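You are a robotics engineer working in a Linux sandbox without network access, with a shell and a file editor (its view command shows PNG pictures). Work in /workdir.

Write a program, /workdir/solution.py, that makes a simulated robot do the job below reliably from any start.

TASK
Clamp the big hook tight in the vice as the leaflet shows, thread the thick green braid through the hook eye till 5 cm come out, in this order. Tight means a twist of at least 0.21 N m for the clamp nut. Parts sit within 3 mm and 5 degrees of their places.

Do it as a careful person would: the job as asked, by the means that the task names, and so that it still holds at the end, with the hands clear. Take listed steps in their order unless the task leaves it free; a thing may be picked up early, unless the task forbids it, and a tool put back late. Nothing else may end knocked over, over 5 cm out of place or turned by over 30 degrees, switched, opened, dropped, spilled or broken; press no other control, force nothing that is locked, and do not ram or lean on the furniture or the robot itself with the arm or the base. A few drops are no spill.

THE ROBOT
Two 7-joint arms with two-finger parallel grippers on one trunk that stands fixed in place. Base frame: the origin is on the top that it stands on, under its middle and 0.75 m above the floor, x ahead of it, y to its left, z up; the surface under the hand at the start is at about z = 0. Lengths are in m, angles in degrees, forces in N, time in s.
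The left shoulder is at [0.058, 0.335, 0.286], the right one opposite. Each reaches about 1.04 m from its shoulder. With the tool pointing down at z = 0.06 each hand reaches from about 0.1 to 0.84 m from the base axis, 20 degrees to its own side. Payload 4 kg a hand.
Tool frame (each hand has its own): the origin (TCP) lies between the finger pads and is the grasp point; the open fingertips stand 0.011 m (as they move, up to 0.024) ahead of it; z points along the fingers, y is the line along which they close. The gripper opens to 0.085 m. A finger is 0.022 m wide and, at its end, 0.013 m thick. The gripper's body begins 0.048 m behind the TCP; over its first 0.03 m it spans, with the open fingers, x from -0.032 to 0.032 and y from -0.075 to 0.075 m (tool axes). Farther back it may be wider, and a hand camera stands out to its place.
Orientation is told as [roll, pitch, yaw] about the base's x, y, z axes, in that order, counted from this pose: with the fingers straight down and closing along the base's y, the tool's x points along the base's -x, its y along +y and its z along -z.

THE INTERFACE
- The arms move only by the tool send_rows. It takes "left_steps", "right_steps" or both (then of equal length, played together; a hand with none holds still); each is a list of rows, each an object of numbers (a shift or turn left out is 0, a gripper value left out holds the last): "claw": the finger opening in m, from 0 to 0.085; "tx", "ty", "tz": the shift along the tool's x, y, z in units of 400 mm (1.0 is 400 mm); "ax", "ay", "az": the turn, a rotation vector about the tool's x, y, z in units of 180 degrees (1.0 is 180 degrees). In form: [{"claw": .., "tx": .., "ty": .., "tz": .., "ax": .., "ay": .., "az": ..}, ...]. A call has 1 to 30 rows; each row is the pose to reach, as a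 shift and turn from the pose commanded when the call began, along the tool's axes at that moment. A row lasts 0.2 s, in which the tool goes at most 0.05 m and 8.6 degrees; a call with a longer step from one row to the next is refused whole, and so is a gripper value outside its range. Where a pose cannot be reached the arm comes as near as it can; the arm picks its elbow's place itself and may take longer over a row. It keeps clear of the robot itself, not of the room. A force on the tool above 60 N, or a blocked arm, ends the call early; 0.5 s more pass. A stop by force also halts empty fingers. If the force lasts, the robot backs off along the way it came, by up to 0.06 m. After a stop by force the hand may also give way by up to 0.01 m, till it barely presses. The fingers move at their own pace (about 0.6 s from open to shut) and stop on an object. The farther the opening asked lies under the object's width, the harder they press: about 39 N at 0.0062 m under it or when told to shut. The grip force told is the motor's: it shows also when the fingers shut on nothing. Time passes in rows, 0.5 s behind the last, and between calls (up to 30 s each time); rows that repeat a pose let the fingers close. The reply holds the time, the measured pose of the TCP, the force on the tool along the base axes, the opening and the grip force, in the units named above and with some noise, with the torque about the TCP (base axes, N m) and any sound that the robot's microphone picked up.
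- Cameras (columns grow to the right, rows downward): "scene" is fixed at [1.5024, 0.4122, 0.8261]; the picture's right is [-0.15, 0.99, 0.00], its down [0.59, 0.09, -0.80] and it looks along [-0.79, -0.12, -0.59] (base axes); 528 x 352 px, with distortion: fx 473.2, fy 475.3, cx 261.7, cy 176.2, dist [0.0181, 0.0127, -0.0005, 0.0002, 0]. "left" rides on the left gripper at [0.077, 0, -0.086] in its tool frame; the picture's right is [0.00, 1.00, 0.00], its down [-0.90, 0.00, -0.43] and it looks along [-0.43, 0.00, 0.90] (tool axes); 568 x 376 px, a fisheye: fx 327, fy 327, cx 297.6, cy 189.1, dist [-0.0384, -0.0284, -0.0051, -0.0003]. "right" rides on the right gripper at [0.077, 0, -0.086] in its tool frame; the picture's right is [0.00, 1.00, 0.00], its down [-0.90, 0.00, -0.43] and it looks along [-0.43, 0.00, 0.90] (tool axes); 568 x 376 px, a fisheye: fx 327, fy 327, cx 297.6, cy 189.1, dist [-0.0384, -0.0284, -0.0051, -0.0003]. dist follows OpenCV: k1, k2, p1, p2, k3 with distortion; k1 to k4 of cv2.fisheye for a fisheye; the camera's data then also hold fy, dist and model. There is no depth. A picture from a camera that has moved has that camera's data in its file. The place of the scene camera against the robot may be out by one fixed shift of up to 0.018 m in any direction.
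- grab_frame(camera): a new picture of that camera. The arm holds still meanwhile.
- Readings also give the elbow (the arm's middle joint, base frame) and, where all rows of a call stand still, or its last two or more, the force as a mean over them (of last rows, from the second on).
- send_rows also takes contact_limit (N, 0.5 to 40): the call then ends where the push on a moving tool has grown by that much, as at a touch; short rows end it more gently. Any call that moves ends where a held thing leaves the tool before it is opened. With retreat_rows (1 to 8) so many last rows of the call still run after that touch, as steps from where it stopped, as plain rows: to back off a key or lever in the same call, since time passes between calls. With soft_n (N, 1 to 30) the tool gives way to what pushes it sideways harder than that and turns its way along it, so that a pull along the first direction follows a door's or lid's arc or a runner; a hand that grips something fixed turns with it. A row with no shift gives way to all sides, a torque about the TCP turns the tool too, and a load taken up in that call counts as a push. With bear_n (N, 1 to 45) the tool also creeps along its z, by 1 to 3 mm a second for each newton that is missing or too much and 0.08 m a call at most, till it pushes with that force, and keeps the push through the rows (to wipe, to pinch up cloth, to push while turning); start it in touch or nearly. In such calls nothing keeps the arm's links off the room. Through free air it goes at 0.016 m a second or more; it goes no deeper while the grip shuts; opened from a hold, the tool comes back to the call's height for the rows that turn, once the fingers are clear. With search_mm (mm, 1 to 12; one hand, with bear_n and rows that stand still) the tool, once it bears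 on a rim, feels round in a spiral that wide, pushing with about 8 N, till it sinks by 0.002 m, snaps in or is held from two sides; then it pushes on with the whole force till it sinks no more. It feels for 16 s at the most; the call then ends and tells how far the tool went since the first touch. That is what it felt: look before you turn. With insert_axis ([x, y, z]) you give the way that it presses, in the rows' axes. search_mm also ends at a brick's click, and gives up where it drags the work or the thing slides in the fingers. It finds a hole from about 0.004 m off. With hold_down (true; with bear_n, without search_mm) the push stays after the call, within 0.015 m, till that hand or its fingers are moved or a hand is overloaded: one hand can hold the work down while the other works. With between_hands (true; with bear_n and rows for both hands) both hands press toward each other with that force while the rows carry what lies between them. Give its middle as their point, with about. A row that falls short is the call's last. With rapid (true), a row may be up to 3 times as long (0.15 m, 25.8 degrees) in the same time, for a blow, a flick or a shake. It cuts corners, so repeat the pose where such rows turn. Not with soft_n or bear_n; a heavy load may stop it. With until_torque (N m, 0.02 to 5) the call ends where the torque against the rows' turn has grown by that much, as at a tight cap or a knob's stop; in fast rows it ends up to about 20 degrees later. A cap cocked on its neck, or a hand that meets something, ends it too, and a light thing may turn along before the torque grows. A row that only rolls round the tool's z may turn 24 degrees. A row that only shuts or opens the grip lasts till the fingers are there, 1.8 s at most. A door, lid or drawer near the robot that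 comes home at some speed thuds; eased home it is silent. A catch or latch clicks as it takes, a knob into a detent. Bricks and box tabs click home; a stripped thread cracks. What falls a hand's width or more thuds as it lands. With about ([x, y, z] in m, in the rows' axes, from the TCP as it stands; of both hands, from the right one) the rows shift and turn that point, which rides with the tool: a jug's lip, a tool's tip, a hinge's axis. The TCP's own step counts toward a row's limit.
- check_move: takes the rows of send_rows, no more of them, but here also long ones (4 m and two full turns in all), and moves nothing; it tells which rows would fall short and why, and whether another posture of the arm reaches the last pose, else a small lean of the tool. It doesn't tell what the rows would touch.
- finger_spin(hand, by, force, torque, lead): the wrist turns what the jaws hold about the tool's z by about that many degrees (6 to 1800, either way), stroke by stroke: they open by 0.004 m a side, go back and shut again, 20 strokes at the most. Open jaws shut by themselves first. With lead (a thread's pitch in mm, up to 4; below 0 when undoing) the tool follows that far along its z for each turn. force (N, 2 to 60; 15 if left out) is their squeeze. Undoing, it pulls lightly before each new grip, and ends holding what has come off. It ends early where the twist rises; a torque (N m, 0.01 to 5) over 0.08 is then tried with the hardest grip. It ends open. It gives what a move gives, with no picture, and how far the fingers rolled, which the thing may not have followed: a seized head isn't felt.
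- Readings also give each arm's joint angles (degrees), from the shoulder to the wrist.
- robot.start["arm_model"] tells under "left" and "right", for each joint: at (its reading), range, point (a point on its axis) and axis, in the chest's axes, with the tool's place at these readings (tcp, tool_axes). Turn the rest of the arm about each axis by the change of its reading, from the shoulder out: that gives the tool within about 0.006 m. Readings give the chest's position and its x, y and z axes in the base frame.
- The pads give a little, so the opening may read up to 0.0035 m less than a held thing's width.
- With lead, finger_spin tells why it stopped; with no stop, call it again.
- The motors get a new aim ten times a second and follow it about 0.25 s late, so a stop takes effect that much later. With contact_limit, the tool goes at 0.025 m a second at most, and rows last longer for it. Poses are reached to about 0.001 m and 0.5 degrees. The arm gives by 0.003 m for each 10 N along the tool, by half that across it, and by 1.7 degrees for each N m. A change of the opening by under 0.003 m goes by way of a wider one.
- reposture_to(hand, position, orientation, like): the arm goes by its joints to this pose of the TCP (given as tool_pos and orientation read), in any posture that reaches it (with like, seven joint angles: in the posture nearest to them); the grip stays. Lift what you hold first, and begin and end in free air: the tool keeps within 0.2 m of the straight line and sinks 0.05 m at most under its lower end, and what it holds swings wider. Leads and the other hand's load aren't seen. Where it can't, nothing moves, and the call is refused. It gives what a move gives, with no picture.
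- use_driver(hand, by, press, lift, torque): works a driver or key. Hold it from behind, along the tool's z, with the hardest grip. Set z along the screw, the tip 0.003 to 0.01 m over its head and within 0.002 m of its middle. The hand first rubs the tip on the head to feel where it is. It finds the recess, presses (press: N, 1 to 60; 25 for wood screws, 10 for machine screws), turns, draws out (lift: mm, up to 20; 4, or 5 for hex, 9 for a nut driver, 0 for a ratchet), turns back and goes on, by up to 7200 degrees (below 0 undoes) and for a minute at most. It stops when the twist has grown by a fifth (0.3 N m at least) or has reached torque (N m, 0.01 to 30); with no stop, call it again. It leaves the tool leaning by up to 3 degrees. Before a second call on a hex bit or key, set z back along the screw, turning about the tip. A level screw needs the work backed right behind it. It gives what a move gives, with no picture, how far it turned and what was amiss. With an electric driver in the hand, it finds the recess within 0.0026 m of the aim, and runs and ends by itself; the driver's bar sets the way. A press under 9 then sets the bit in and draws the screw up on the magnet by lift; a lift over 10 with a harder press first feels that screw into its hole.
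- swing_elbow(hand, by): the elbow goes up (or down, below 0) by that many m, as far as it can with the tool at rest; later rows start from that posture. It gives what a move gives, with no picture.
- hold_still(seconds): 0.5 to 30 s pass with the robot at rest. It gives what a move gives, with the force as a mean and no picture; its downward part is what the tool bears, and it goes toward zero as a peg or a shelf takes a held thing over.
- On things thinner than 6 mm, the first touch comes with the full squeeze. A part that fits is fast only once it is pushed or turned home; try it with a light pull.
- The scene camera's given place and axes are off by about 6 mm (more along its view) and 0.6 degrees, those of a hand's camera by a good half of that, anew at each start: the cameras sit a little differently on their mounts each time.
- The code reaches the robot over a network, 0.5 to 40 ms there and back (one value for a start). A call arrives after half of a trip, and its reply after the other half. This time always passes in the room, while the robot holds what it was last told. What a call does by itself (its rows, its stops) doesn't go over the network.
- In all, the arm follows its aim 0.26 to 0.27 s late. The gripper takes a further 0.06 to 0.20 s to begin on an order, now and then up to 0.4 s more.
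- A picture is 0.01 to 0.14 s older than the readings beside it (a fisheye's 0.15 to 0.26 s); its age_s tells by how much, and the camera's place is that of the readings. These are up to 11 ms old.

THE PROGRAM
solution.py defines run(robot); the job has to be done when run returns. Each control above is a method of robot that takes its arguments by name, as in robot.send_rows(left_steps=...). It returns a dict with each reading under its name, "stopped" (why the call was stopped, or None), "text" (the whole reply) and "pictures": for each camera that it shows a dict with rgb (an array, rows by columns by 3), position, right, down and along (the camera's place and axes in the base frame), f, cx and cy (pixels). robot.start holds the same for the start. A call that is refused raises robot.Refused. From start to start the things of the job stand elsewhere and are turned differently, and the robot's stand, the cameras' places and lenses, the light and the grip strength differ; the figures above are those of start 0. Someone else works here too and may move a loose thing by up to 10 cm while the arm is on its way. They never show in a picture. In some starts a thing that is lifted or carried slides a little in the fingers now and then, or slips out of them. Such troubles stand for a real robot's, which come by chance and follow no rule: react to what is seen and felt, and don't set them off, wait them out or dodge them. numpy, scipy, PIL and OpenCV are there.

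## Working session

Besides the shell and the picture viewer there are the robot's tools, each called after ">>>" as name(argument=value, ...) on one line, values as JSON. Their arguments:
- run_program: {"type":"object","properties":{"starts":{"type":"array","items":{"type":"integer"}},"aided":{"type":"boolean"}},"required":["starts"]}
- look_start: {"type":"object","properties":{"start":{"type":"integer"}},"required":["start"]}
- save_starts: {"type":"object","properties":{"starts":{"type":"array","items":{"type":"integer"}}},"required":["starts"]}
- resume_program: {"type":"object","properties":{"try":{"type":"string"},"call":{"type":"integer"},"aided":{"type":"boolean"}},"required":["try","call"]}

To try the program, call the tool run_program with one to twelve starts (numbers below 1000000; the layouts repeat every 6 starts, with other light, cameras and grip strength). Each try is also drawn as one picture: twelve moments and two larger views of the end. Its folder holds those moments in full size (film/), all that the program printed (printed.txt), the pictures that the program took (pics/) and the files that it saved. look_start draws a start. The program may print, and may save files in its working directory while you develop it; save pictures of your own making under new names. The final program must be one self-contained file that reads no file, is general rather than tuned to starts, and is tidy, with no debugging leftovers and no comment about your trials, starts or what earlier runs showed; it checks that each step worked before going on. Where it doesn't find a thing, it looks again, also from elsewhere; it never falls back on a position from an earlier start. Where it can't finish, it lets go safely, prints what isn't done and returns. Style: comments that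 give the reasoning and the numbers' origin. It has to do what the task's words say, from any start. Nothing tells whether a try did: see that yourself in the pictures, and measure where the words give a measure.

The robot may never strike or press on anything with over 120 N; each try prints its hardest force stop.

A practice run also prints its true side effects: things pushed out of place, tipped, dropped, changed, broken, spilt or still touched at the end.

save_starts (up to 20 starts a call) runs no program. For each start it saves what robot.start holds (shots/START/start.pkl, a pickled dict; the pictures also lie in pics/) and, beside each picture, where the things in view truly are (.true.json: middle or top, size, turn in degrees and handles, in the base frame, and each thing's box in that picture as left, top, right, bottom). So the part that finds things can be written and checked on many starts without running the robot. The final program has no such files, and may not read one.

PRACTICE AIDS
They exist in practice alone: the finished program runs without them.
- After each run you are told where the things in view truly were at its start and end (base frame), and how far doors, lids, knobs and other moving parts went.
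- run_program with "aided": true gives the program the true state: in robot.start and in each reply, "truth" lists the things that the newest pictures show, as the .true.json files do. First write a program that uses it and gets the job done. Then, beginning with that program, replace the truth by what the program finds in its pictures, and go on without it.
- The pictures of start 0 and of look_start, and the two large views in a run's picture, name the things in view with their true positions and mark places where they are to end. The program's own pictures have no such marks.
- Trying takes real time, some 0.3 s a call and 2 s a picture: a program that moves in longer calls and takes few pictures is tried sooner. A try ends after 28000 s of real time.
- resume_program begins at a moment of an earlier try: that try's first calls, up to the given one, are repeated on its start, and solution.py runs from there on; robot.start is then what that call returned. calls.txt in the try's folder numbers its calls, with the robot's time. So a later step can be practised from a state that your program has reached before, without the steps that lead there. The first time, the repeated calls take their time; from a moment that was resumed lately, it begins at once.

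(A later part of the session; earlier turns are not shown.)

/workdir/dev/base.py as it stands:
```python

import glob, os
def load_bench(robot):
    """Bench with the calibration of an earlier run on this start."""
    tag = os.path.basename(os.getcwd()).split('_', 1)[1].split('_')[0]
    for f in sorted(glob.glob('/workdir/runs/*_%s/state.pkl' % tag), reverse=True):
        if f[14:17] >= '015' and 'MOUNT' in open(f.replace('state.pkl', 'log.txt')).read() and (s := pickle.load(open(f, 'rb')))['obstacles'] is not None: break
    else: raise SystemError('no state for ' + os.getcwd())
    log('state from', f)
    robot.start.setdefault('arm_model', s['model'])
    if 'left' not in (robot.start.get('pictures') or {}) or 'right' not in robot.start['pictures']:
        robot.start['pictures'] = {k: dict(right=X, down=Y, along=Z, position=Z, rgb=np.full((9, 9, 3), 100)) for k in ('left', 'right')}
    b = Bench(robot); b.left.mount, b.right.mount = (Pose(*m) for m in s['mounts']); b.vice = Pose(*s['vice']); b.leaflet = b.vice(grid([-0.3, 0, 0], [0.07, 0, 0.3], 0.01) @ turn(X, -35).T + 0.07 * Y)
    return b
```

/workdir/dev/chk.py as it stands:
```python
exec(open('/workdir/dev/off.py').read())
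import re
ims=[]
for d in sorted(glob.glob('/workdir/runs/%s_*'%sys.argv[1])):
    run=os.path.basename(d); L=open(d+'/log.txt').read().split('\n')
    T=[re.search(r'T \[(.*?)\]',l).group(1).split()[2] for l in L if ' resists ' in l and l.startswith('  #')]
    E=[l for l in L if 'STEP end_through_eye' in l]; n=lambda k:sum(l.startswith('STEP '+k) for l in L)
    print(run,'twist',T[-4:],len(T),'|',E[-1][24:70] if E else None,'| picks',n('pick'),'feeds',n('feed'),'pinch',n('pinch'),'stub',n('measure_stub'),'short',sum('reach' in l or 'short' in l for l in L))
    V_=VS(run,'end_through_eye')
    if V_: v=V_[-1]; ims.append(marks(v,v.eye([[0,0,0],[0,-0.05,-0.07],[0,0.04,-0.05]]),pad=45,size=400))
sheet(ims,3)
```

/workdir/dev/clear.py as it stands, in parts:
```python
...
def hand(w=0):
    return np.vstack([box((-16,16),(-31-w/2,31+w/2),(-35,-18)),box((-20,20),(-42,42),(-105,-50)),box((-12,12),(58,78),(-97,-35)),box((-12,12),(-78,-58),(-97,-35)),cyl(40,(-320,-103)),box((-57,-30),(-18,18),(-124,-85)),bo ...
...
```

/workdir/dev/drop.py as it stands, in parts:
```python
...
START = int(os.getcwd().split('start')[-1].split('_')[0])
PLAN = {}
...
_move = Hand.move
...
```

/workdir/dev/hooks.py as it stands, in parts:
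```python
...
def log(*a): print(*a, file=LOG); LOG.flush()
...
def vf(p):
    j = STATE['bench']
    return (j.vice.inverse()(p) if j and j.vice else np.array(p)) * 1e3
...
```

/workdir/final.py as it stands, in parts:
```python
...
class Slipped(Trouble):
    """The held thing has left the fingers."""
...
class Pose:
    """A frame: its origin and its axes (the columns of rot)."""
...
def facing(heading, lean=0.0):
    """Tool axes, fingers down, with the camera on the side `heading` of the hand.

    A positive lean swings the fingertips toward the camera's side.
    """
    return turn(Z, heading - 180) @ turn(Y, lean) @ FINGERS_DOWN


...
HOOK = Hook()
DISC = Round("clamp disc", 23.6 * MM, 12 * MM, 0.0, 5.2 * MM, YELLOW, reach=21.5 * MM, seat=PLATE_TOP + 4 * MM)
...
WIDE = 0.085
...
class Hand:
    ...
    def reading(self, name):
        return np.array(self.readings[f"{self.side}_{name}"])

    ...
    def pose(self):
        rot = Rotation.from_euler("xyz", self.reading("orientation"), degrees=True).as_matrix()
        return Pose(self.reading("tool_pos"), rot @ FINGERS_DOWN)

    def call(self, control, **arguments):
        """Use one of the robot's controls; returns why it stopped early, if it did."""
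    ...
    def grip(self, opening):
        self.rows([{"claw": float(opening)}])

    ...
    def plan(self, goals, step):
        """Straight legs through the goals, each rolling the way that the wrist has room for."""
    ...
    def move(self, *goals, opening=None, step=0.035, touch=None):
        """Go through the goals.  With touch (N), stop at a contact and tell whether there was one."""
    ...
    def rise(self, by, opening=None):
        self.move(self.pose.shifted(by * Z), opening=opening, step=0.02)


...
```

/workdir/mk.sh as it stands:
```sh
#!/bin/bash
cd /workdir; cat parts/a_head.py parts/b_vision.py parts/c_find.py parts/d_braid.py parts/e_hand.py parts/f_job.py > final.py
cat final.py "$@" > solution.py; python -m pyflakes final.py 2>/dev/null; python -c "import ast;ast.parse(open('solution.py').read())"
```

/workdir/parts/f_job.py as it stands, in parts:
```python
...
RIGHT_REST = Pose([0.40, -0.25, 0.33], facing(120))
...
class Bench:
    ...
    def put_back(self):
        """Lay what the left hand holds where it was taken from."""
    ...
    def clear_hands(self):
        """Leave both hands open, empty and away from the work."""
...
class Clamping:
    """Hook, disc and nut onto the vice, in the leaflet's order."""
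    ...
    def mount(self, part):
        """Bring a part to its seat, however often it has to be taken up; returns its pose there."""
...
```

>>> run_program(starts=[128,129,130,131,132,133,134,135,136,137,138,139])

```text
start 128: the program ran to its end; ended at 553 s after 269 calls; force stops 0; side effects: none; picture: runs/048_start128/film.png
truly, at the start (base frame, m): big hook middle [0.674, 0.281, 0.023], turned 45.0 degrees; clamp disc middle [0.755, 0.362, 0.015], turned 45.0 degrees; clamp nut middle [0.805, 0.412, 0.019], turned 45.0 degrees; thick green braid middle [0.64, 0.39, 0.012]; hook eye top [0.719, 0.299, 0.023], turned 45.0 degrees; rubber stamp middle [0.431, 0.629, 0.039], turned 135.0 degrees; lid middle [0.279, 0.633, 0.059], turned 45.0 degrees; batch card middle [0.527, 0.647, 0.0], turned 45.0 degrees; ink pad middle [0.453, 0.742, 0.008], turned 45.0 degrees; vice leaflet middle [0.241, 0.162, 0.133], turned 46.0 degrees; rig tub middle [0.279, 0.633, 0.03], turned 45.0 degrees; kitchen scale middle [0.417, 0.445, 0.009], turned 45.0 degrees; batch card middle [0.601, 0.566, 0.0], turned 49.0 degrees; kitchen scale tare button middle [0.517, 0.423, 0.019], slid to -0.0 (shut 0.0, open 0.002); ink pad lid middle [0.401, 0.794, 0.016], turned to 180.0 degrees (shut 0.0, open 180.0); tying vice middle [0.495, 0.177, 0.053], turned 45.0 degrees
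truly, at the end (base frame, m): big hook middle [0.492, 0.174, 0.078], turned 44.0 degrees; clamp disc middle [0.471, 0.152, 0.086], turned 42.0 degrees; clamp nut middle [0.47, 0.152, 0.102], turned -14.0 degrees; thick green braid middle [0.57, 0.28, 0.024]; hook eye top [0.538, 0.192, 0.078], turned 44.0 degrees; kitchen scale tare button middle [0.517, 0.423, 0.019], slid to -0.0 (shut 0.0, open 0.002); vice parts board middle [0.688, 0.373, 0.011], turned 45.0 degrees; batch card middle [0.601, 0.566, 0.0], turned 49.0 degrees; kitchen scale middle [0.417, 0.445, 0.009], turned 45.0 degrees; tying vice middle [0.495, 0.177, 0.053], turned 45.0 degrees; rubber stamp middle [0.431, 0.629, 0.039], turned 135.0 degrees; batch card middle [0.527, 0.647, 0.0], turned 45.0 degrees
truly, parts that move: kitchen scale tare button slides from 0 (shut) to 2 (open) mm: -0 at the start, -0 to -0 on the way, -0 at the end; ink pad lid turns from 0 (shut) to 180 (open) degrees: 180 at the start, 180 to 180 on the way, 180 at the end; hook box lid turns from 0 (shut) to 160 (open) degrees: -0 at the start, -0 to -0 on the way, -0 at the end
The hook is clamped tight and the braid hangs through its eye.

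start 129: the program ran to its end; ended at 604 s after 307 calls; force stops 0; side effects: none; picture: runs/048_start129/film.png
truly, at the start (base frame, m): big hook middle [0.659, 0.254, 0.023], turned 44.0 degrees; clamp disc middle [0.742, 0.334, 0.015], turned 44.0 degrees; clamp nut middle [0.792, 0.383, 0.019], turned 44.0 degrees; thick green braid middle [0.627, 0.364, 0.012]; hook eye top [0.704, 0.272, 0.023], turned 44.0 degrees; vice leaflet middle [0.222, 0.18, 0.133], turned 40.0 degrees; kitchen scale middle [0.417, 0.445, 0.009], turned 45.0 degrees; tying vice middle [0.495, 0.177, 0.053], turned 45.0 degrees; kitchen scale tare button middle [0.517, 0.424, 0.019], slid to -0.0 (shut 0.0, open 0.002); lid middle [0.279, 0.633, 0.059], turned 45.0 degrees; rubber stamp middle [0.431, 0.629, 0.039], turned 135.0 degrees; rig tub middle [0.279, 0.633, 0.03], turned 45.0 degrees; batch card middle [0.527, 0.647, 0.0], turned 45.0 degrees; batch card middle [0.601, 0.566, 0.0], turned 49.0 degrees; hook box lid middle [0.124, 0.51, 0.029], turned to -0.0 degrees (shut 0.0, open 160.0); hook box middle [0.124, 0.51, 0.013], turned 69.0 degrees
truly, at the end (base frame, m): big hook middle [0.492, 0.175, 0.078], turned 45.0 degrees; clamp disc middle [0.471, 0.152, 0.086], turned 84.0 degrees; clamp nut middle [0.47, 0.152, 0.102], turned -21.0 degrees; thick green braid middle [0.567, 0.272, 0.023]; hook eye top [0.538, 0.193, 0.078], turned 45.0 degrees; kitchen scale tare button middle [0.517, 0.424, 0.019], slid to -0.0 (shut 0.0, open 0.002); vice parts board middle [0.675, 0.346, 0.011], turned 44.0 degrees; batch card middle [0.601, 0.566, 0.0], turned 49.0 degrees; kitchen scale middle [0.417, 0.445, 0.009], turned 45.0 degrees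; tying vice middle [0.495, 0.177, 0.053], turned 45.0 degrees; rubber stamp middle [0.431, 0.629, 0.039], turned 135.0 degrees; batch card middle [0.527, 0.647, 0.0], turned 45.0 degrees
truly, parts that move: kitchen scale tare button slides from 0 (shut) to 2 (open) mm: -0 at the start, -0 to -0 on the way, -0 at the end; hook box lid turns from 0 (shut) to 160 (open) degrees: -0 at the start, -0 to -0 on the way, -0 at the end; ink pad lid turns from 0 (shut) to 180 (open) degrees: 180 at the start, 180 to 180 on the way, 180 at the end
The clamp disc slipped out of the fingers.
The hook is clamped tight and the braid hangs through its eye.

start 130: the program ran to its end; ended at 581 s after 292 calls; force stops 0; side effects: none; picture: runs/048_start130/film.png
truly, at the start (base frame, m): big hook middle [0.657, 0.269, 0.023], turned 41.0 degrees; clamp disc middle [0.745, 0.344, 0.015], turned 41.0 degrees; clamp nut middle [0.798, 0.39, 0.019], turned 41.0 degrees; thick green braid middle [0.632, 0.38, 0.012]; hook eye top [0.704, 0.284, 0.023], turned 41.0 degrees; vice leaflet middle [0.246, 0.169, 0.133], turned 48.0 degrees; lid middle [0.279, 0.633, 0.059], turned 45.0 degrees; rubber stamp middle [0.431, 0.629, 0.039], turned 135.0 degrees; tying vice middle [0.495, 0.177, 0.053], turned 45.0 degrees; kitchen scale middle [0.417, 0.445, 0.009], turned 45.0 degrees; kitchen scale tare button middle [0.517, 0.424, 0.019], slid to -0.0 (shut 0.0, open 0.002); rig tub middle [0.279, 0.633, 0.03], turned 45.0 degrees; batch card middle [0.527, 0.647, 0.0], turned 45.0 degrees; batch card middle [0.601, 0.566, 0.0], turned 49.0 degrees; ink pad middle [0.453, 0.742, 0.008], turned 45.0 degrees; hook box lid middle [0.124, 0.51, 0.029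], turned to -0.0 degrees (shut 0.0, open 160.0)
truly, at the end (base frame, m): big hook middle [0.493, 0.174, 0.078], turned 45.0 degrees; clamp disc middle [0.471, 0.152, 0.086], turned 39.0 degrees; clamp nut middle [0.47, 0.152, 0.102], turned -17.0 degrees; thick green braid middle [0.567, 0.28, 0.024]; hook eye top [0.538, 0.193, 0.078], turned 45.0 degrees; vice parts board middle [0.678, 0.36, 0.011], turned 41.0 degrees; batch card middle [0.601, 0.566, 0.0], turned 49.0 degrees; kitchen scale middle [0.417, 0.445, 0.009], turned 45.0 degrees; tying vice middle [0.495, 0.177, 0.053], turned 45.0 degrees; rubber stamp middle [0.431, 0.629, 0.039], turned 135.0 degrees; batch card middle [0.527, 0.647, 0.0], turned 45.0 degrees
truly, parts that move: kitchen scale tare button slides from 0 (shut) to 2 (open) mm: -0 at the start, -0 to -0 on the way, -0 at the end; hook box lid turns from 0 (shut) to 160 (open) degrees: -0 at the start, -0 to -0 on the way, -0 at the end; ink pad lid turns from 0 (shut) to 180 (open) degrees: 180 at the start, 180 to 180 on the way, 180 at the end
The hook is clamped tight and the braid hangs through its eye.

start 131: the program ran to its end; ended at 588 s after 301 calls; force stops 0; side effects: none; picture: runs/048_start131/film.png
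truly, at the start (base frame, m): big hook middle [0.677, 0.264, 0.023], turned 43.0 degrees; clamp disc middle [0.761, 0.344, 0.015], turned 43.0 degrees; clamp nut middle [0.812, 0.392, 0.019], turned 43.0 degrees; thick green braid middle [0.646, 0.374, 0.012]; hook eye top [0.723, 0.281, 0.023], turned 43.0 degrees; vice leaflet middle [0.23, 0.176, 0.133], turned 48.0 degrees; kitchen scale middle [0.417, 0.445, 0.009], turned 45.0 degrees; kitchen scale tare button middle [0.517, 0.423, 0.019], slid to -0.0 (shut 0.0, open 0.002); tying vice middle [0.495, 0.177, 0.053], turned 45.0 degrees; rubber stamp middle [0.431, 0.629, 0.039], turned 135.0 degrees; lid middle [0.279, 0.633, 0.059], turned 45.0 degrees; batch card middle [0.601, 0.566, 0.0], turned 49.0 degrees; rig tub middle [0.279, 0.633, 0.03], turned 45.0 degrees; batch card middle [0.527, 0.647, 0.0], turned 45.0 degrees; vice parts board middle [0.694, 0.356, 0.011], turned 43.0 degrees; ink pad middle [0.453, 0.742, 0.008], turned 45.0 degrees
truly, at the end (base frame, m): big hook middle [0.492, 0.174, 0.078], turned 45.0 degrees; clamp disc middle [0.471, 0.152, 0.086], turned 42.0 degrees; clamp nut middle [0.47, 0.152, 0.102], turned -9.0 degrees; thick green braid middle [0.575, 0.277, 0.024]; hook eye top [0.537, 0.192, 0.078], turned 45.0 degrees; kitchen scale tare button middle [0.517, 0.423, 0.019], slid to -0.0 (shut 0.0, open 0.002); vice parts board middle [0.694, 0.356, 0.011], turned 43.0 degrees; batch card middle [0.601, 0.566, 0.0], turned 49.0 degrees; kitchen scale middle [0.417, 0.445, 0.009], turned 45.0 degrees; tying vice middle [0.495, 0.177, 0.053], turned 45.0 degrees; rubber stamp middle [0.431, 0.629, 0.039], turned 135.0 degrees; batch card middle [0.527, 0.647, 0.0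], turned 45.0 degrees
truly, parts that move: kitchen scale tare button slides from 0 (shut) to 2 (open) mm: -0 at the start, -0 to -0 on the way, -0 at the end; ink pad lid turns from 0 (shut) to 180 (open) degrees: 180 at the start, 180 to 180 on the way, 180 at the end
The hook is clamped tight and the braid hangs through its eye.

start 132: the program ran to its end; ended at 555 s after 279 calls; force stops 0; side effects: none; picture: runs/048_start132/film.png
truly, at the start (base frame, m): big hook middle [0.658, 0.279, 0.023], turned 40.0 degrees; clamp disc middle [0.746, 0.354, 0.015], turned 40.0 degrees; clamp nut middle [0.8, 0.399, 0.019], turned 40.0 degrees; thick green braid middle [0.634, 0.391, 0.012]; hook eye top [0.705, 0.294, 0.023], turned 40.0 degrees; kitchen scale middle [0.417, 0.445, 0.009], turned 45.0 degrees; kitchen scale tare button middle [0.517, 0.423, 0.019], slid to -0.0 (shut 0.0, open 0.002); vice leaflet middle [0.24, 0.184, 0.133], turned 45.0 degrees; tying vice middle [0.495, 0.177, 0.053], turned 45.0 degrees; rubber stamp middle [0.431, 0.629, 0.039], turned 135.0 degrees; lid middle [0.279, 0.633, 0.059], turned 45.0 degrees; rig tub middle [0.279, 0.633, 0.03], turned 45.0 degrees; batch card middle [0.601, 0.566, 0.0], turned 49.0 degrees; batch card middle [0.527, 0.647, 0.0], turned 45.0 degrees; vice parts board middle [0.68, 0.37, 0.011], turned 40.0 degrees; hook box lid middle [0.124, 0.51, 0.029], turned to -0.0 degrees (shut 0.0, open 160.0)
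truly, at the end (base frame, m): big hook middle [0.492, 0.174, 0.078], turned 46.0 degrees; clamp disc middle [0.471, 0.152, 0.086], turned 38.0 degrees; clamp nut middle [0.47, 0.152, 0.102], turned -21.0 degrees; thick green braid middle [0.571, 0.28, 0.023]; hook eye top [0.537, 0.193, 0.078], turned 46.0 degrees; kitchen scale tare button middle [0.517, 0.423, 0.019], slid to -0.0 (shut 0.0, open 0.002); vice parts board middle [0.68, 0.37, 0.011], turned 40.0 degrees; batch card middle [0.601, 0.566, 0.0], turned 49.0 degrees; kitchen scale middle [0.417, 0.445, 0.009], turned 45.0 degrees; tying vice middle [0.495, 0.177, 0.053], turned 45.0 degrees; rubber stamp middle [0.431, 0.629, 0.039], turned 135.0 degrees; batch card middle [0.527, 0.647, 0.0], turned 45.0 degrees
truly, parts that move: kitchen scale tare button slides from 0 (shut) to 2 (open) mm: -0 at the start, -0 to -0 on the way, -0 at the end; hook box lid turns from 0 (shut) to 160 (open) degrees: -0 at the start, -0 to -0 on the way, -0 at the end; ink pad lid turns from 0 (shut) to 180 (open) degrees: 180 at the start, 180 to 180 on the way, 180 at the end
The hook is clamped tight and the braid hangs through its eye.

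start 133: the program ran to its end; ended at 565 s after 280 calls; force stops 0; side effects: none; picture: runs/048_start133/film.png
truly, at the start (base frame, m): big hook middle [0.67, 0.288, 0.023], turned 44.0 degrees; clamp disc middle [0.752, 0.368, 0.015], turned 44.0 degrees; clamp nut middle [0.803, 0.417, 0.019], turned 44.0 degrees; thick green braid middle [0.637, 0.397, 0.012]; hook eye top [0.715, 0.305, 0.023], turned 44.0 degrees; kitchen scale middle [0.417, 0.445, 0.009], turned 45.0 degrees; kitchen scale tare button middle [0.517, 0.423, 0.019], slid to -0.0 (shut 0.0, open 0.002); vice leaflet middle [0.227, 0.182, 0.133], turned 38.0 degrees; rubber stamp middle [0.431, 0.629, 0.039], turned 135.0 degrees; tying vice middle [0.495, 0.177, 0.053], turned 45.0 degrees; lid middle [0.279, 0.633, 0.059], turned 45.0 degrees; rig tub middle [0.279, 0.633, 0.03], turned 45.0 degrees; batch card middle [0.601, 0.566, 0.0], turned 49.0 degrees; batch card middle [0.527, 0.647, 0.0], turned 45.0 degrees; vice parts board middle [0.685, 0.38, 0.011], turned 44.0 degrees; ink pad middle [0.453, 0.742, 0.008], turned 45.0 degrees
truly, at the end (base frame, m): big hook middle [0.493, 0.174, 0.078], turned 44.0 degrees; clamp disc middle [0.471, 0.151, 0.086], turned 34.0 degrees; clamp nut middle [0.47, 0.152, 0.102], turned -19.0 degrees; thick green braid middle [0.568, 0.276, 0.023]; hook eye top [0.538, 0.192, 0.078], turned 44.0 degrees; kitchen scale tare button middle [0.517, 0.423, 0.019], slid to -0.0 (shut 0.0, open 0.002); vice parts board middle [0.685, 0.38, 0.011], turned 44.0 degrees; batch card middle [0.601, 0.566, 0.0], turned 49.0 degrees; kitchen scale middle [0.417, 0.445, 0.009], turned 45.0 degrees; tying vice middle [0.495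, 0.177, 0.053], turned 45.0 degrees; batch card middle [0.527, 0.647, 0.0], turned 45.0 degrees
truly, parts that move: kitchen scale tare button slides from 0 (shut) to 2 (open) mm: -0 at the start, -0 to -0 on the way, -0 at the end; hook box lid turns from 0 (shut) to 160 (open) degrees: -0 at the start, -0 to -0 on the way, -0 at the end; ink pad lid turns from 0 (shut) to 180 (open) degrees: 180 at the start, 180 to 180 on the way, 180 at the end
The hook is clamped tight and the braid hangs through its eye.

start 134: the program ran to its end; ended at 559 s after 276 calls; force stops 0; side effects: none; picture: runs/048_start134/film.png
truly, at the start (base frame, m): big hook middle [0.674, 0.281, 0.023], turned 45.0 degrees; clamp disc middle [0.755, 0.362, 0.015], turned 45.0 degrees; clamp nut middle [0.805, 0.412, 0.019], turned 45.0 degrees; thick green braid middle [0.64, 0.39, 0.012]; hook eye top [0.719, 0.299, 0.023], turned 45.0 degrees; vice leaflet middle [0.241, 0.162, 0.133], turned 46.0 degrees; kitchen scale middle [0.417, 0.445, 0.009], turned 45.0 degrees; rubber stamp middle [0.431, 0.629, 0.039], turned 135.0 degrees; lid middle [0.279, 0.633, 0.059], turned 45.0 degrees; kitchen scale tare button middle [0.517, 0.423, 0.019], slid to -0.0 (shut 0.0, open 0.002); tying vice middle [0.495, 0.177, 0.053], turned 45.0 degrees; batch card middle [0.527, 0.647, 0.0], turned 45.0 degrees; batch card middle [0.601, 0.566, 0.0], turned 49.0 degrees; ink pad middle [0.453, 0.742, 0.008], turned 45.0 degrees; hook box lid middle [0.124, 0.51, 0.029], turned to -0.0 degrees (shut 0.0, open 160.0); ink pad lid middle [0.401, 0.794, 0.016], turned to 180.0 degrees (shut 0.0, open 180.0)
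truly, at the end (base frame, m): big hook middle [0.492, 0.174, 0.078], turned 45.0 degrees; clamp disc middle [0.471, 0.151, 0.086], turned 42.0 degrees; clamp nut middle [0.47, 0.152, 0.102], turned -19.0 degrees; thick green braid middle [0.57, 0.276, 0.023]; hook eye top [0.537, 0.192, 0.078], turned 45.0 degrees; kitchen scale tare button middle [0.517, 0.423, 0.019], slid to -0.0 (shut 0.0, open 0.002); vice parts board middle [0.688, 0.373, 0.011], turned 45.0 degrees; batch card middle [0.601, 0.566, 0.0], turned 49.0 degrees; kitchen scale middle [0.417, 0.445, 0.009], turned 45.0 degrees; tying vice middle [0.495, 0.177, 0.053], turned 45.0 degrees; batch card middle [0.527, 0.647, 0.0], turned 45.0 degrees
truly, parts that move: kitchen scale tare button slides from 0 (shut) to 2 (open) mm: -0 at the start, -0 to -0 on the way, -0 at the end; hook box lid turns from 0 (shut) to 160 (open) degrees: -0 at the start, -0 to -0 on the way, -0 at the end; ink pad lid turns from 0 (shut) to 180 (open) degrees: 180 at the start, 180 to 180 on the way, 180 at the end
The hook is clamped tight and the braid hangs through its eye.

start 135: the program ran to its end; ended at 561 s after 281 calls; force stops 0; side effects: none; picture: runs/048_start135/film.png
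truly, at the start (base frame, m): big hook middle [0.659, 0.254, 0.023], turned 44.0 degrees; clamp disc middle [0.742, 0.334, 0.015], turned 44.0 degrees; clamp nut middle [0.792, 0.383, 0.019], turned 44.0 degrees; thick green braid middle [0.627, 0.364, 0.012]; hook eye top [0.704, 0.272, 0.023], turned 44.0 degrees; rubber stamp middle [0.431, 0.629, 0.039], turned 135.0 degrees; lid middle [0.279, 0.633, 0.059], turned 45.0 degrees; kitchen scale middle [0.417, 0.445, 0.009], turned 45.0 degrees; kitchen scale tare button middle [0.517, 0.423, 0.019], slid to -0.0 (shut 0.0, open 0.002); batch card middle [0.527, 0.647, 0.0], turned 45.0 degrees; vice leaflet middle [0.222, 0.18, 0.133], turned 40.0 degrees; batch card middle [0.601, 0.566, 0.0], turned 49.0 degrees; ink pad middle [0.453, 0.742, 0.008], turned 45.0 degrees; tying vice middle [0.495, 0.177, 0.053], turned 45.0 degrees; ink pad lid middle [0.401, 0.794, 0.016], turned to 180.0 degrees (shut 0.0, open 180.0); hook box lid middle [0.124, 0.51, 0.029], turned to -0.0 degrees (shut 0.0, open 160.0)
truly, at the end (base frame, m): big hook middle [0.492, 0.174, 0.078], turned 46.0 degrees; clamp disc middle [0.471, 0.152, 0.086], turned 44.0 degrees; clamp nut middle [0.47, 0.152, 0.102], turned -15.0 degrees; thick green braid middle [0.567, 0.274, 0.023]; hook eye top [0.537, 0.193, 0.078], turned 46.0 degrees; vice parts board middle [0.675, 0.346, 0.011], turned 44.0 degrees; batch card middle [0.601, 0.566, 0.0], turned 49.0 degrees; kitchen scale middle [0.417, 0.445, 0.009], turned 45.0 degrees; tying vice middle [0.495, 0.177, 0.053], turned 45.0 degrees; rubber stamp middle [0.431, 0.629, 0.039], turned 135.0 degrees; batch card middle [0.527, 0.647, 0.0], turned 45.0 degrees
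truly, parts that move: kitchen scale tare button slides from 0 (shut) to 2 (open) mm: -0 at the start, -0 to -0 on the way, -0 at the end; ink pad lid turns from 0 (shut) to 180 (open) degrees: 180 at the start, 180 to 180 on the way, 180 at the end; hook box lid turns from 0 (shut) to 160 (open) degrees: -0 at the start, -0 to -0 on the way, -0 at the end
The hook is clamped tight and the braid hangs through its eye.

start 136: the program ran to its end; ended at 560 s after 280 calls; force stops 0; side effects: none; picture: runs/048_start136/film.png
truly, at the start (base frame, m): big hook middle [0.657, 0.269, 0.023], turned 41.0 degrees; clamp disc middle [0.745, 0.344, 0.015], turned 41.0 degrees; clamp nut middle [0.798, 0.39, 0.019], turned 41.0 degrees; thick green braid middle [0.632, 0.38, 0.012]; hook eye top [0.704, 0.284, 0.023], turned 41.0 degrees; kitchen scale middle [0.417, 0.445, 0.009], turned 45.0 degrees; kitchen scale tare button middle [0.517, 0.423, 0.019], slid to -0.0 (shut 0.0, open 0.002); lid middle [0.279, 0.633, 0.059], turned 45.0 degrees; rubber stamp middle [0.431, 0.629, 0.039], turned 135.0 degrees; rig tub middle [0.279, 0.633, 0.03], turned 45.0 degrees; vice leaflet middle [0.246, 0.169, 0.133], turned 48.0 degrees; batch card middle [0.527, 0.647, 0.0], turned 45.0 degrees; batch card middle [0.601, 0.566, 0.0], turned 49.0 degrees; tying vice middle [0.495, 0.177, 0.053], turned 45.0 degrees; hook box lid middle [0.124, 0.51, 0.029], turned to -0.0 degrees (shut 0.0, open 160.0); ink pad middle [0.453, 0.742, 0.008], turned 45.0 degrees
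truly, at the end (base frame, m): big hook middle [0.492, 0.174, 0.078], turned 46.0 degrees; clamp disc middle [0.47, 0.153, 0.086], turned 40.0 degrees; clamp nut middle [0.47, 0.152, 0.102], turned -20.0 degrees; thick green braid middle [0.567, 0.276, 0.023]; hook eye top [0.537, 0.193, 0.078], turned 46.0 degrees; kitchen scale tare button middle [0.517, 0.423, 0.019], slid to -0.0 (shut 0.0, open 0.002); vice parts board middle [0.678, 0.36, 0.011], turned 41.0 degrees; batch card middle [0.601, 0.566, 0.0], turned 49.0 degrees; kitchen scale middle [0.417, 0.445, 0.009], turned 45.0 degrees; tying vice middle [0.495, 0.177, 0.053], turned 45.0 degrees; rubber stamp middle [0.431, 0.629, 0.039], turned 135.0 degrees; batch card middle [0.527, 0.647, 0.0], turned 45.0 degrees
truly, parts that move: kitchen scale tare button slides from 0 (shut) to 2 (open) mm: -0 at the start, -0 to -0 on the way, -0 at the end; hook box lid turns from 0 (shut) to 160 (open) degrees: -0 at the start, -0 to -0 on the way, -0 at the end; ink pad lid turns from 0 (shut) to 180 (open) degrees: 180 at the start, 180 to 180 on the way, 180 at the end
The hook is clamped tight and the braid hangs through its eye.

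start 137: the program ran to its end; ended at 564 s after 274 calls; force stops 0; side effects: none; picture: runs/048_start137/film.png
truly, at the start (base frame, m): big hook middle [0.677, 0.264, 0.023], turned 43.0 degrees; clamp disc middle [0.761, 0.344, 0.015], turned 43.0 degrees; clamp nut middle [0.812, 0.392, 0.019], turned 43.0 degrees; thick green braid middle [0.646, 0.374, 0.012]; hook eye top [0.723, 0.281, 0.023], turned 43.0 degrees; rubber stamp middle [0.431, 0.629, 0.039], turned 135.0 degrees; kitchen scale tare button middle [0.517, 0.423, 0.019], slid to -0.0 (shut 0.0, open 0.002); kitchen scale middle [0.417, 0.445, 0.009], turned 45.0 degrees; batch card middle [0.601, 0.566, 0.0], turned 49.0 degrees; batch card middle [0.527, 0.647, 0.0], turned 45.0 degrees; lid middle [0.279, 0.633, 0.059], turned 45.0 degrees; vice leaflet middle [0.23, 0.176, 0.133], turned 48.0 degrees; ink pad middle [0.453, 0.742, 0.008], turned 45.0 degrees; rig tub middle [0.279, 0.633, 0.03], turned 45.0 degrees; tying vice middle [0.495, 0.177, 0.053], turned 45.0 degrees; ink pad lid middle [0.401, 0.794, 0.016], turned to 180.0 degrees (shut 0.0, open 180.0)
truly, at the end (base frame, m): big hook middle [0.493, 0.174, 0.078], turned 45.0 degrees; clamp disc middle [0.47, 0.152, 0.086], turned 40.0 degrees; clamp nut middle [0.47, 0.152, 0.102], turned -29.0 degrees; thick green braid middle [0.575, 0.275, 0.024]; hook eye top [0.538, 0.192, 0.078], turned 45.0 degrees; kitchen scale tare button middle [0.517, 0.423, 0.019], slid to -0.0 (shut 0.0, open 0.002); vice parts board middle [0.694, 0.356, 0.011], turned 43.0 degrees; batch card middle [0.601, 0.566, 0.0], turned 49.0 degrees; kitchen scale middle [0.417, 0.445, 0.009], turned 45.0 degrees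; tying vice middle [0.495, 0.177, 0.053], turned 45.0 degrees; rubber stamp middle [0.431, 0.629, 0.039], turned 135.0 degrees; batch card middle [0.527, 0.647, 0.0], turned 45.0 degrees
truly, parts that move: kitchen scale tare button slides from 0 (shut) to 2 (open) mm: -0 at the start, -0 to -0 on the way, -0 at the end; ink pad lid turns from 0 (shut) to 180 (open) degrees: 180 at the start, 180 to 180 on the way, 180 at the end
The hook is clamped tight and the braid hangs through its eye.

start 138: the program ran to its end; ended at 554 s after 275 calls; force stops 0; side effects: none; picture: runs/048_start138/film.png
truly, at the start (base frame, m): big hook middle [0.658, 0.28, 0.023], turned 40.0 degrees; clamp disc middle [0.746, 0.354, 0.015], turned 40.0 degrees; clamp nut middle [0.8, 0.399, 0.019], turned 40.0 degrees; thick green braid middle [0.634, 0.391, 0.012]; hook eye top [0.705, 0.294, 0.023], turned 40.0 degrees; vice leaflet middle [0.24, 0.184, 0.133], turned 45.0 degrees; tying vice middle [0.495, 0.177, 0.053], turned 45.0 degrees; rubber stamp middle [0.431, 0.629, 0.039], turned 135.0 degrees; lid middle [0.279, 0.633, 0.059], turned 45.0 degrees; kitchen scale middle [0.417, 0.445, 0.009], turned 45.0 degrees; kitchen scale tare button middle [0.517, 0.424, 0.019], slid to -0.0 (shut 0.0, open 0.002); batch card middle [0.527, 0.647, 0.0], turned 45.0 degrees; batch card middle [0.601, 0.566, 0.0], turned 49.0 degrees; rig tub middle [0.279, 0.633, 0.03], turned 45.0 degrees; ink pad middle [0.453, 0.742, 0.008], turned 45.0 degrees; ink pad lid middle [0.4, 0.795, 0.016], turned to 180.0 degrees (shut 0.0, open 180.0)
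truly, at the end (base frame, m): big hook middle [0.492, 0.173, 0.078], turned 45.0 degrees; clamp disc middle [0.47, 0.152, 0.086], turned 35.0 degrees; clamp nut middle [0.47, 0.152, 0.102], turned -16.0 degrees; thick green braid middle [0.569, 0.277, 0.023]; hook eye top [0.538, 0.192, 0.078], turned 45.0 degrees; kitchen scale tare button middle [0.517, 0.424, 0.019], slid to -0.0 (shut 0.0, open 0.002); vice parts board middle [0.68, 0.37, 0.011], turned 40.0 degrees; batch card middle [0.601, 0.566, 0.0], turned 49.0 degrees; kitchen scale middle [0.417, 0.445, 0.009], turned 45.0 degrees; tying vice middle [0.495, 0.177, 0.053], turned 45.0 degrees; rubber stamp middle [0.431, 0.629, 0.039], turned 135.0 degrees; batch card middle [0.527, 0.647, 0.0], turned 45.0 degrees
truly, parts that move: kitchen scale tare button slides from 0 (shut) to 2 (open) mm: -0 at the start, -0 to -0 on the way, -0 at the end; ink pad lid turns from 0 (shut) to 180 (open) degrees: 180 at the start, 180 to 180 on the way, 180 at the end
The hook is clamped tight and the braid hangs through its eye.

start 139: the program ran to its end; ended at 596 s after 302 calls; force stops 0; side effects: none; picture: runs/048_start139/film.png
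truly, at the start (base frame, m): big hook middle [0.67, 0.288, 0.023], turned 44.0 degrees; clamp disc middle [0.752, 0.368, 0.015], turned 44.0 degrees; clamp nut middle [0.803, 0.417, 0.019], turned 44.0 degrees; thick green braid middle [0.637, 0.397, 0.012]; hook eye top [0.715, 0.305, 0.023], turned 44.0 degrees; rubber stamp middle [0.431, 0.629, 0.039], turned 135.0 degrees; lid middle [0.279, 0.633, 0.059], turned 45.0 degrees; rig tub middle [0.279, 0.633, 0.03], turned 45.0 degrees; batch card middle [0.527, 0.647, 0.0], turned 45.0 degrees; ink pad middle [0.453, 0.742, 0.008], turned 45.0 degrees; vice leaflet middle [0.227, 0.182, 0.133], turned 38.0 degrees; ink pad lid middle [0.401, 0.794, 0.016], turned to 180.0 degrees (shut 0.0, open 180.0); kitchen scale middle [0.417, 0.445, 0.009], turned 45.0 degrees; batch card middle [0.601, 0.566, 0.0], turned 49.0 degrees; tying vice middle [0.495, 0.177, 0.053], turned 45.0 degrees; kitchen scale tare button middle [0.517, 0.423, 0.019], slid to -0.0 (shut 0.0, open 0.002)
truly, at the end (base frame, m): big hook middle [0.492, 0.174, 0.078], turned 46.0 degrees; clamp disc middle [0.47, 0.152, 0.086], turned 41.0 degrees; clamp nut middle [0.47, 0.152, 0.102], turned -17.0 degrees; thick green braid middle [0.567, 0.278, 0.023]; hook eye top [0.537, 0.192, 0.078], turned 46.0 degrees; kitchen scale tare button middle [0.517, 0.423, 0.019], slid to -0.0 (shut 0.0, open 0.002); vice parts board middle [0.685, 0.38, 0.011], turned 44.0 degrees; batch card middle [0.601, 0.566, 0.0], turned 49.0 degrees; kitchen scale middle [0.417, 0.445, 0.009], turned 45.0 degrees; tying vice middle [0.495, 0.177, 0.053], turned 45.0 degrees; rubber stamp middle [0.431, 0.629, 0.039], turned 135.0 degrees; batch card middle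 [0.527, 0.647, 0.0], turned 45.0 degrees
truly, parts that move: ink pad lid turns from 0 (shut) to 180 (open) degrees: 180 at the start, 180 to 180 on the way, 180 at the end; kitchen scale tare button slides from 0 (shut) to 2 (open) mm: -0 at the start, -0 to -0 on the way, -0 at the end; hook box lid turns from 0 (shut) to 160 (open) degrees: -0 at the start, -0 to -0 on the way, -0 at the end
The hook is clamped tight and the braid hangs through its eye.
```

```bash
cd /workdir && sed -i "s#sheet(ims,3)#sheet(ims,4)#" dev/chk.py && python dev/chk.py 048
```

```text
048_start128 twist ['0.04', '0.34'] 2 |  line [ -3.72 -31.7  -77.08] .. [0. 0. 0.] len | picks 4 feeds 1 pinch 1 stub 1 short 0
048_start129 twist ['0.21', '0.2', '0.29', '0.42'] 6 |  line [ -1.69 -36.09 -79.68] .. [0. 0. 0.] len | picks 5 feeds 1 pinch 1 stub 1 short 0
048_start130 twist ['-0.03', '0.35'] 2 |  line [ -2.49 -31.83 -75.07] .. [0. 0. 0.] len | picks 4 feeds 1 pinch 1 stub 1 short 0
048_start131 twist ['0.04', '0.36'] 2 |  line [ -0.88 -32.83 -76.74] .. [0. 0. 0.] len | picks 4 feeds 1 pinch 1 stub 1 short 0
048_start132 twist ['0.06', '0.2', '0.23', '0.36'] 5 |  line [ -6.48 -32.18 -78.94] .. [0. 0. 0.] len | picks 4 feeds 1 pinch 1 stub 1 short 0
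048_start133 twist ['-0.08', '0.14', '0.33'] 3 |  line [  0.28 -35.03 -77.86] .. [0. 0. 0.] len | picks 4 feeds 1 pinch 1 stub 1 short 0
048_start134 twist ['-0.12', '0.17', '0.23', '0.33'] 4 |  line [ -2.12 -35.66 -79.77] .. [0. 0. 0.] len | picks 4 feeds 1 pinch 1 stub 1 short 0
048_start135 twist ['0.2', '0.22', '0.25', '0.32'] 6 |  line [ -2.43 -34.55 -78.  ] .. [0. 0. 0.] len | picks 4 feeds 1 pinch 1 stub 1 short 0
048_start136 twist ['0.01', '0.29', '0.27', '0.31'] 4 |  line [ -0.1  -37.61 -79.17] .. [0. 0. 0.] len | picks 4 feeds 1 pinch 1 stub 1 short 0
048_start137 twist ['0.06', '0.44'] 2 |  line [ -2.01 -34.65 -77.93] .. [0. 0. 0.] len | picks 4 feeds 1 pinch 1 stub 1 short 0
048_start138 twist ['-0.01', '0.41'] 2 |  line [ -8.72 -38.04 -82.68] .. [0. 0. 0.] len | picks 4 feeds 1 pinch 1 stub 1 short 0
048_start139 twist ['0.04', '0.27', '0.36'] 3 |  line [  0.18 -34.36 -78.12] .. [0. 0. 0.] len | picks 4 feeds 1 pinch 1 stub 1 short 0
```

View /workdir/v/a.png

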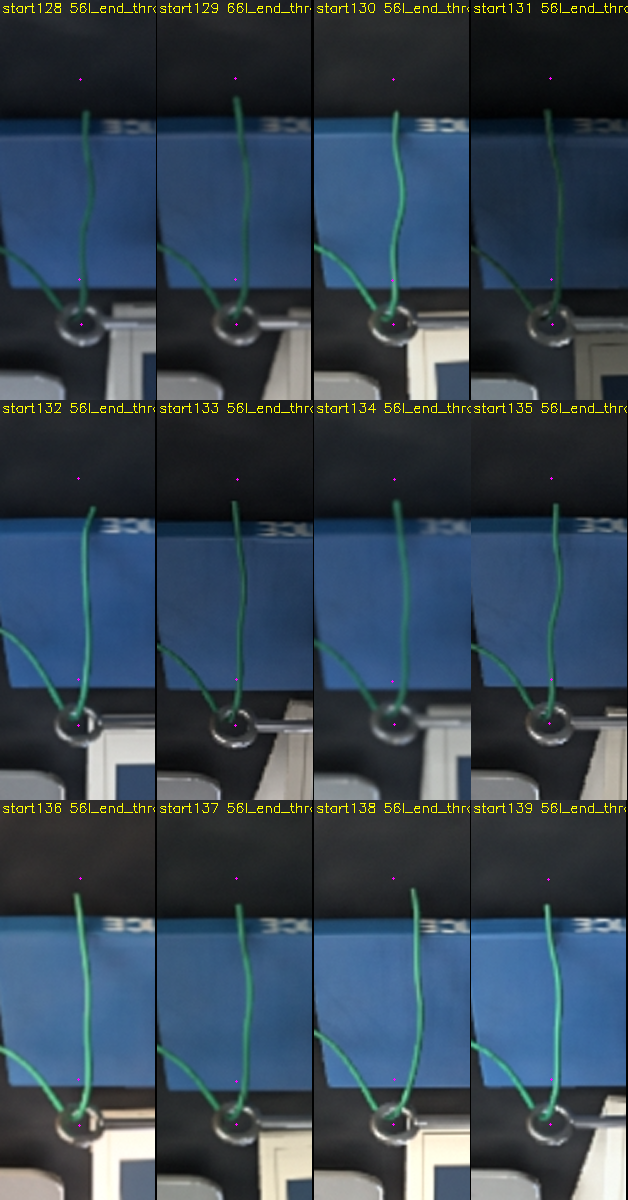

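```bash
cd /workdir && for f in $(grep -l "slipped" runs/0[3-4]*/printed.txt); do d=$(dirname $f); grep -q "^STEP get_bearings" $d/log.txt || continue; echo "== $d"; grep -n -B1 -E "left the tool" $d/log.txt | grep "#" | grep -v RAISED | cut -c1-75,150-260 | grep -E "carry|put|shift" | cut -c1-150; grep -E "STEP search clamp disc" $d/log.txt | cut -c1-80 | tail -n +2; done 2>/dev/null | head -70
```

```text
== runs/031_start110
108:  #108 carry l send_r 145.3 [216.98   8.2   64.9 ] [   0.1    0.1 -179.t hand): the held thing left the tool; the commanded pose is now 
STEP search clamp disc -> Pose[690.04 369.4   10.97] yaw 0.0 #134
== runs/031_start114
109:  #109 carry l send_r 152.4 [201.99   9.29  64.8 ] [   0.     0.1 -179.(left hand): the held thing left the tool; the commanded pose is now 
151:  #148 carry l send_r 204.3 [122.64  -0.59 143.1 ] [  0.1   0.4 179.7] hand): the held thing left the tool; the commanded pose is now 
198:  #194 carry l send_r 264.1 [146.83   9.95 144.6 ] [  0.2   0.2 131.6]  hand): the held thing left the tool; the commanded pose is now  
STEP search clamp disc -> Pose[672.63 358.98   9.94] yaw 0.0 #135
STEP search clamp disc -> Pose[575.94 272.9   10.03] yaw 0.0 #181
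STEP search clamp disc -> Pose[574.33 269.5   10.3 ] yaw 0.0 #227
== runs/044_start123
112:  #113 carry l send_r 153.6 [259.19   8.53  64.8 ] [  0.1   0.  179.9] , 24, 59, -15] row 8 (left hand): the held thing left the tool; the command
STEP search clamp disc -> Pose[743.39 333.91   8.79] yaw 0.0 #139
== runs/044_start126
114:  #115 carry l send_r 164.1 [213.72   6.65  66.1 ] [   0.1   -0.1 -179., 26, 56, -22] row 11 (left hand): the held thing left the tool; the comman
STEP search clamp disc -> Pose[684.78 357.91   9.72] yaw 0.0 #141
== runs/044_start127
114:  #115 carry l send_r 156.0 [302.47   9.1   65.7 ] [  -0.4   -0.2 -177. 63, 24, 64, -13] row 8 (left hand): the held thing left the tool; the comm
STEP search clamp disc -> Pose[751.47 367.95   9.12] yaw 0.0 #141
== runs/046_start328
112:  #113 carry l send_r 160.5 [265.78   9.12  63.3 ] [   0.5    0.  -179.3, 59, -14] row 8 (left hand): the held thing left the tool; the commanded 
STEP search clamp disc -> Pose[738.09 338.34  15.58] yaw 0.0 #139
STEP search clamp disc -> Pose[669.64 352.48   8.78] yaw 0.0 #161
== runs/047_start328
116:  #117 carry l send_r 159.4 [283.09   3.96  64.  ] [   0.1    0.2 -179., 24, 61, -13] row 8 (left hand): the held thing left the tool; the command
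STEP search clamp disc -> Pose[743.23 344.75   8.29] yaw 0.0 #143
== runs/048_start129
111:  #112 carry l send_r 161.8 [218.2    8.87  64.6 ] [   0.2    0.2 -179. 80, 24, 54, -19] row 10 (left hand): the held thing left the tool; the com
STEP search clamp disc -> Pose[699.22 332.55   8.04] yaw 0.0 #138
```

```bash
cd /workdir && cat dev/drop.py; grep -h -o -E "row [0-9]+ \(left hand\): the held thing left" runs/0[3-4]*/log.txt | sort | uniq -c; sed -n 106,110p runs/031_start114/log.txt | cut -c1-230;  sed -n 149,151p runs/031_start114/log.txt | cut -c1-230; sed -n 196,198p runs/031_start114/log.txt | cut -c1-230; grep -l "MOUNTED\|FAILED" runs/*/printed.txt | cut -c6-8 | uniq -c
```

```text
# ---- drop injection: the left fingers open at a chosen moment of a carry
import os, random
START = int(os.getcwd().split('start')[-1].split('_')[0])
PLAN = {}
def inject(hand, goals, part, step):
    """Go so far along the way, open the fingers, and report a slip."""
    path = hand.plan(goals, step); k = max(1, int(part * (len(path) - 1)))
    _move(hand, *path[1:k + 1:2], path[k], step=step); w = float(hand.reading('width'))
    hand.grip(min(w + 0.012, WIDE)); hand.call('hold_still', seconds=1.0); hand.grip(0)
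    print(' drop', vf(hand.pose.pos).round(), end=' '); log('STEP INJECT', vf(hand.pose.pos)); raise Slipped('injected')
_move = Hand.move
def dmove(self, *goals, **k):
    if self.side == 'left' and STATE['bench'] and STATE['bench'].taken_from and not k.get('touch'):
        c = caller(); f = sys._getframe(1)
        while f and not isinstance(f.f_locals.get('part'), (Round, Hook)): f = f.f_back
        key = (f.f_locals['part'].name.split()[-1] if f else 'braid', c)
        if PLAN.get(key): inject(self, goals, PLAN[key].pop(0), k.get('step', 0.035))
    return _move(self, *goals, **k)
Hand.move = dmove
      3 row 10 (left hand): the held thing left
      6 row 11 (left hand): the held thing left
      3 row 12 (left hand): the held thing left
      3 row 17 (left hand): the held thing left
      3 row 7 (left hand): the held thing left
     12 row 8 (left hand): the held thing left
STEP lower_onto  -> True #107
  #108 pick l send_r 149.6 [338.4  -51.57  32.6 ] [   0.     0.1 -178.8] F [-0.3 -0.3  0.3] T [0.07 0.01 0.  ] w 0.0475 25.7 q7 -6.4  
STEP pick clamp disc -> Pose[-0.05 -0.   22.97] yaw -0.0 #108
  #109 carry l send_r 152.4 [201.99   9.29  64.8 ] [   0.     0.1 -179.8] F [ 0.3 -1.4  0.2] T [ 0.17 -0.02 -0.04] w 0.0001 19.4 q7 -17.5 row 12 (left hand): the held thing left the tool; the commanded pose is now 
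STEP carry RAISED Slipped('stopped in row 12 (left hand): the held thing left the tool; the commanded pose is now the measured one')
  #147 pick l send_r 200.4 [290.41   4.44  32.5 ] [  0.2  -0.2 137.3] F [ 0.2 -0.6 -0.2] T [-0.02  0.03  0.04] w 0.0473 26.0 q7 27.1  
STEP pick clamp disc -> Pose[ 0.11  0.   22.49] yaw 0.0 #147
  #148 carry l send_r 204.3 [122.64  -0.59 143.1 ] [  0.1   0.4 179.7] F [-0.5 -0.5  0. ] T [ 0.05 -0.01 -0.01] w 0.0 18.9 q7 -24.2 row 17 (left hand): the held thing left the tool; the commanded pose is now 
  #193 pick l send_r 262.2 [159.2   10.37  33.4 ] [  0.2   0.2 128.1] F [ 0.  -1.  -0.7] T [-0.01  0.04 -0.01] w 0.0474 25.5 q7 19.7  
STEP pick clamp disc -> Pose[-0.11 -0.   23.11] yaw -0.0 #193
  #194 carry l send_r 264.1 [146.83   9.95 144.6 ] [  0.2   0.2 131.6] F [-1.  -0.9  0. ] T [ 0.07 -0.05  0.  ] w 0.0001 20.0 q7 19.9 row 7 (left hand): the held thing left the tool; the commanded pose is now  
      6 028
      4 029
```

```bash
cd /workdir && cat > dev/x9.py <<'E'
def _run(robot):
    """The disc is dropped on the last stretch over the vice."""
    b = load_bench(robot); c = Clamping(b); L = b.left; STATE['bench'] = b
    b.right.rise(0.07); b.right.move(RIGHT_REST); L.rise(0.06); L.move(b.vice @ Pose([0.3, 0.05, 0.3], facing(180)))
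    _search = Clamping.search
    def search(self, part):
        try: return _search(self, part)
        finally:
            t = STATE['truth'].get(part.name); print('|', t and (vf(t['centre']).round().astype(int).tolist(), t['tilt']), end='')
    Clamping.search = search
    global inject
    def inject(hand, goals, part, step):
        path = hand.plan(goals, 0.004); x = np.array([vf(p.pos)[0] for p in path]); k = int(np.argmax(x < part))
        _move(hand, *path[6:k:6], path[k], step=step); w = float(hand.reading('width'))
        hand.grip(min(w + 0.012, WIDE)); hand.call('hold_still', seconds=1.0); hand.grip(0)
        print(' drop', vf(hand.pose.pos).round(), end=' '); log('STEP INJECT', vf(hand.pose.pos)); raise Slipped('injected')
    PLAN[('disc', 'carry')] = [(100, 80, 62, 45, 28, 12)[START % 6]]
    for part in (HOOK, DISC):
        print(part.name, end=' ')
        try: c.mount(part); print(' MOUNTED')
        except Trouble as e:
            print(' FAILED', e)
            if b.taken_from: b.put_back()
    b.clear_hands()
E
./mk.sh dev/hooks.py dev/base.py dev/drop.py dev/x9.py
```

```text
(no output)
```

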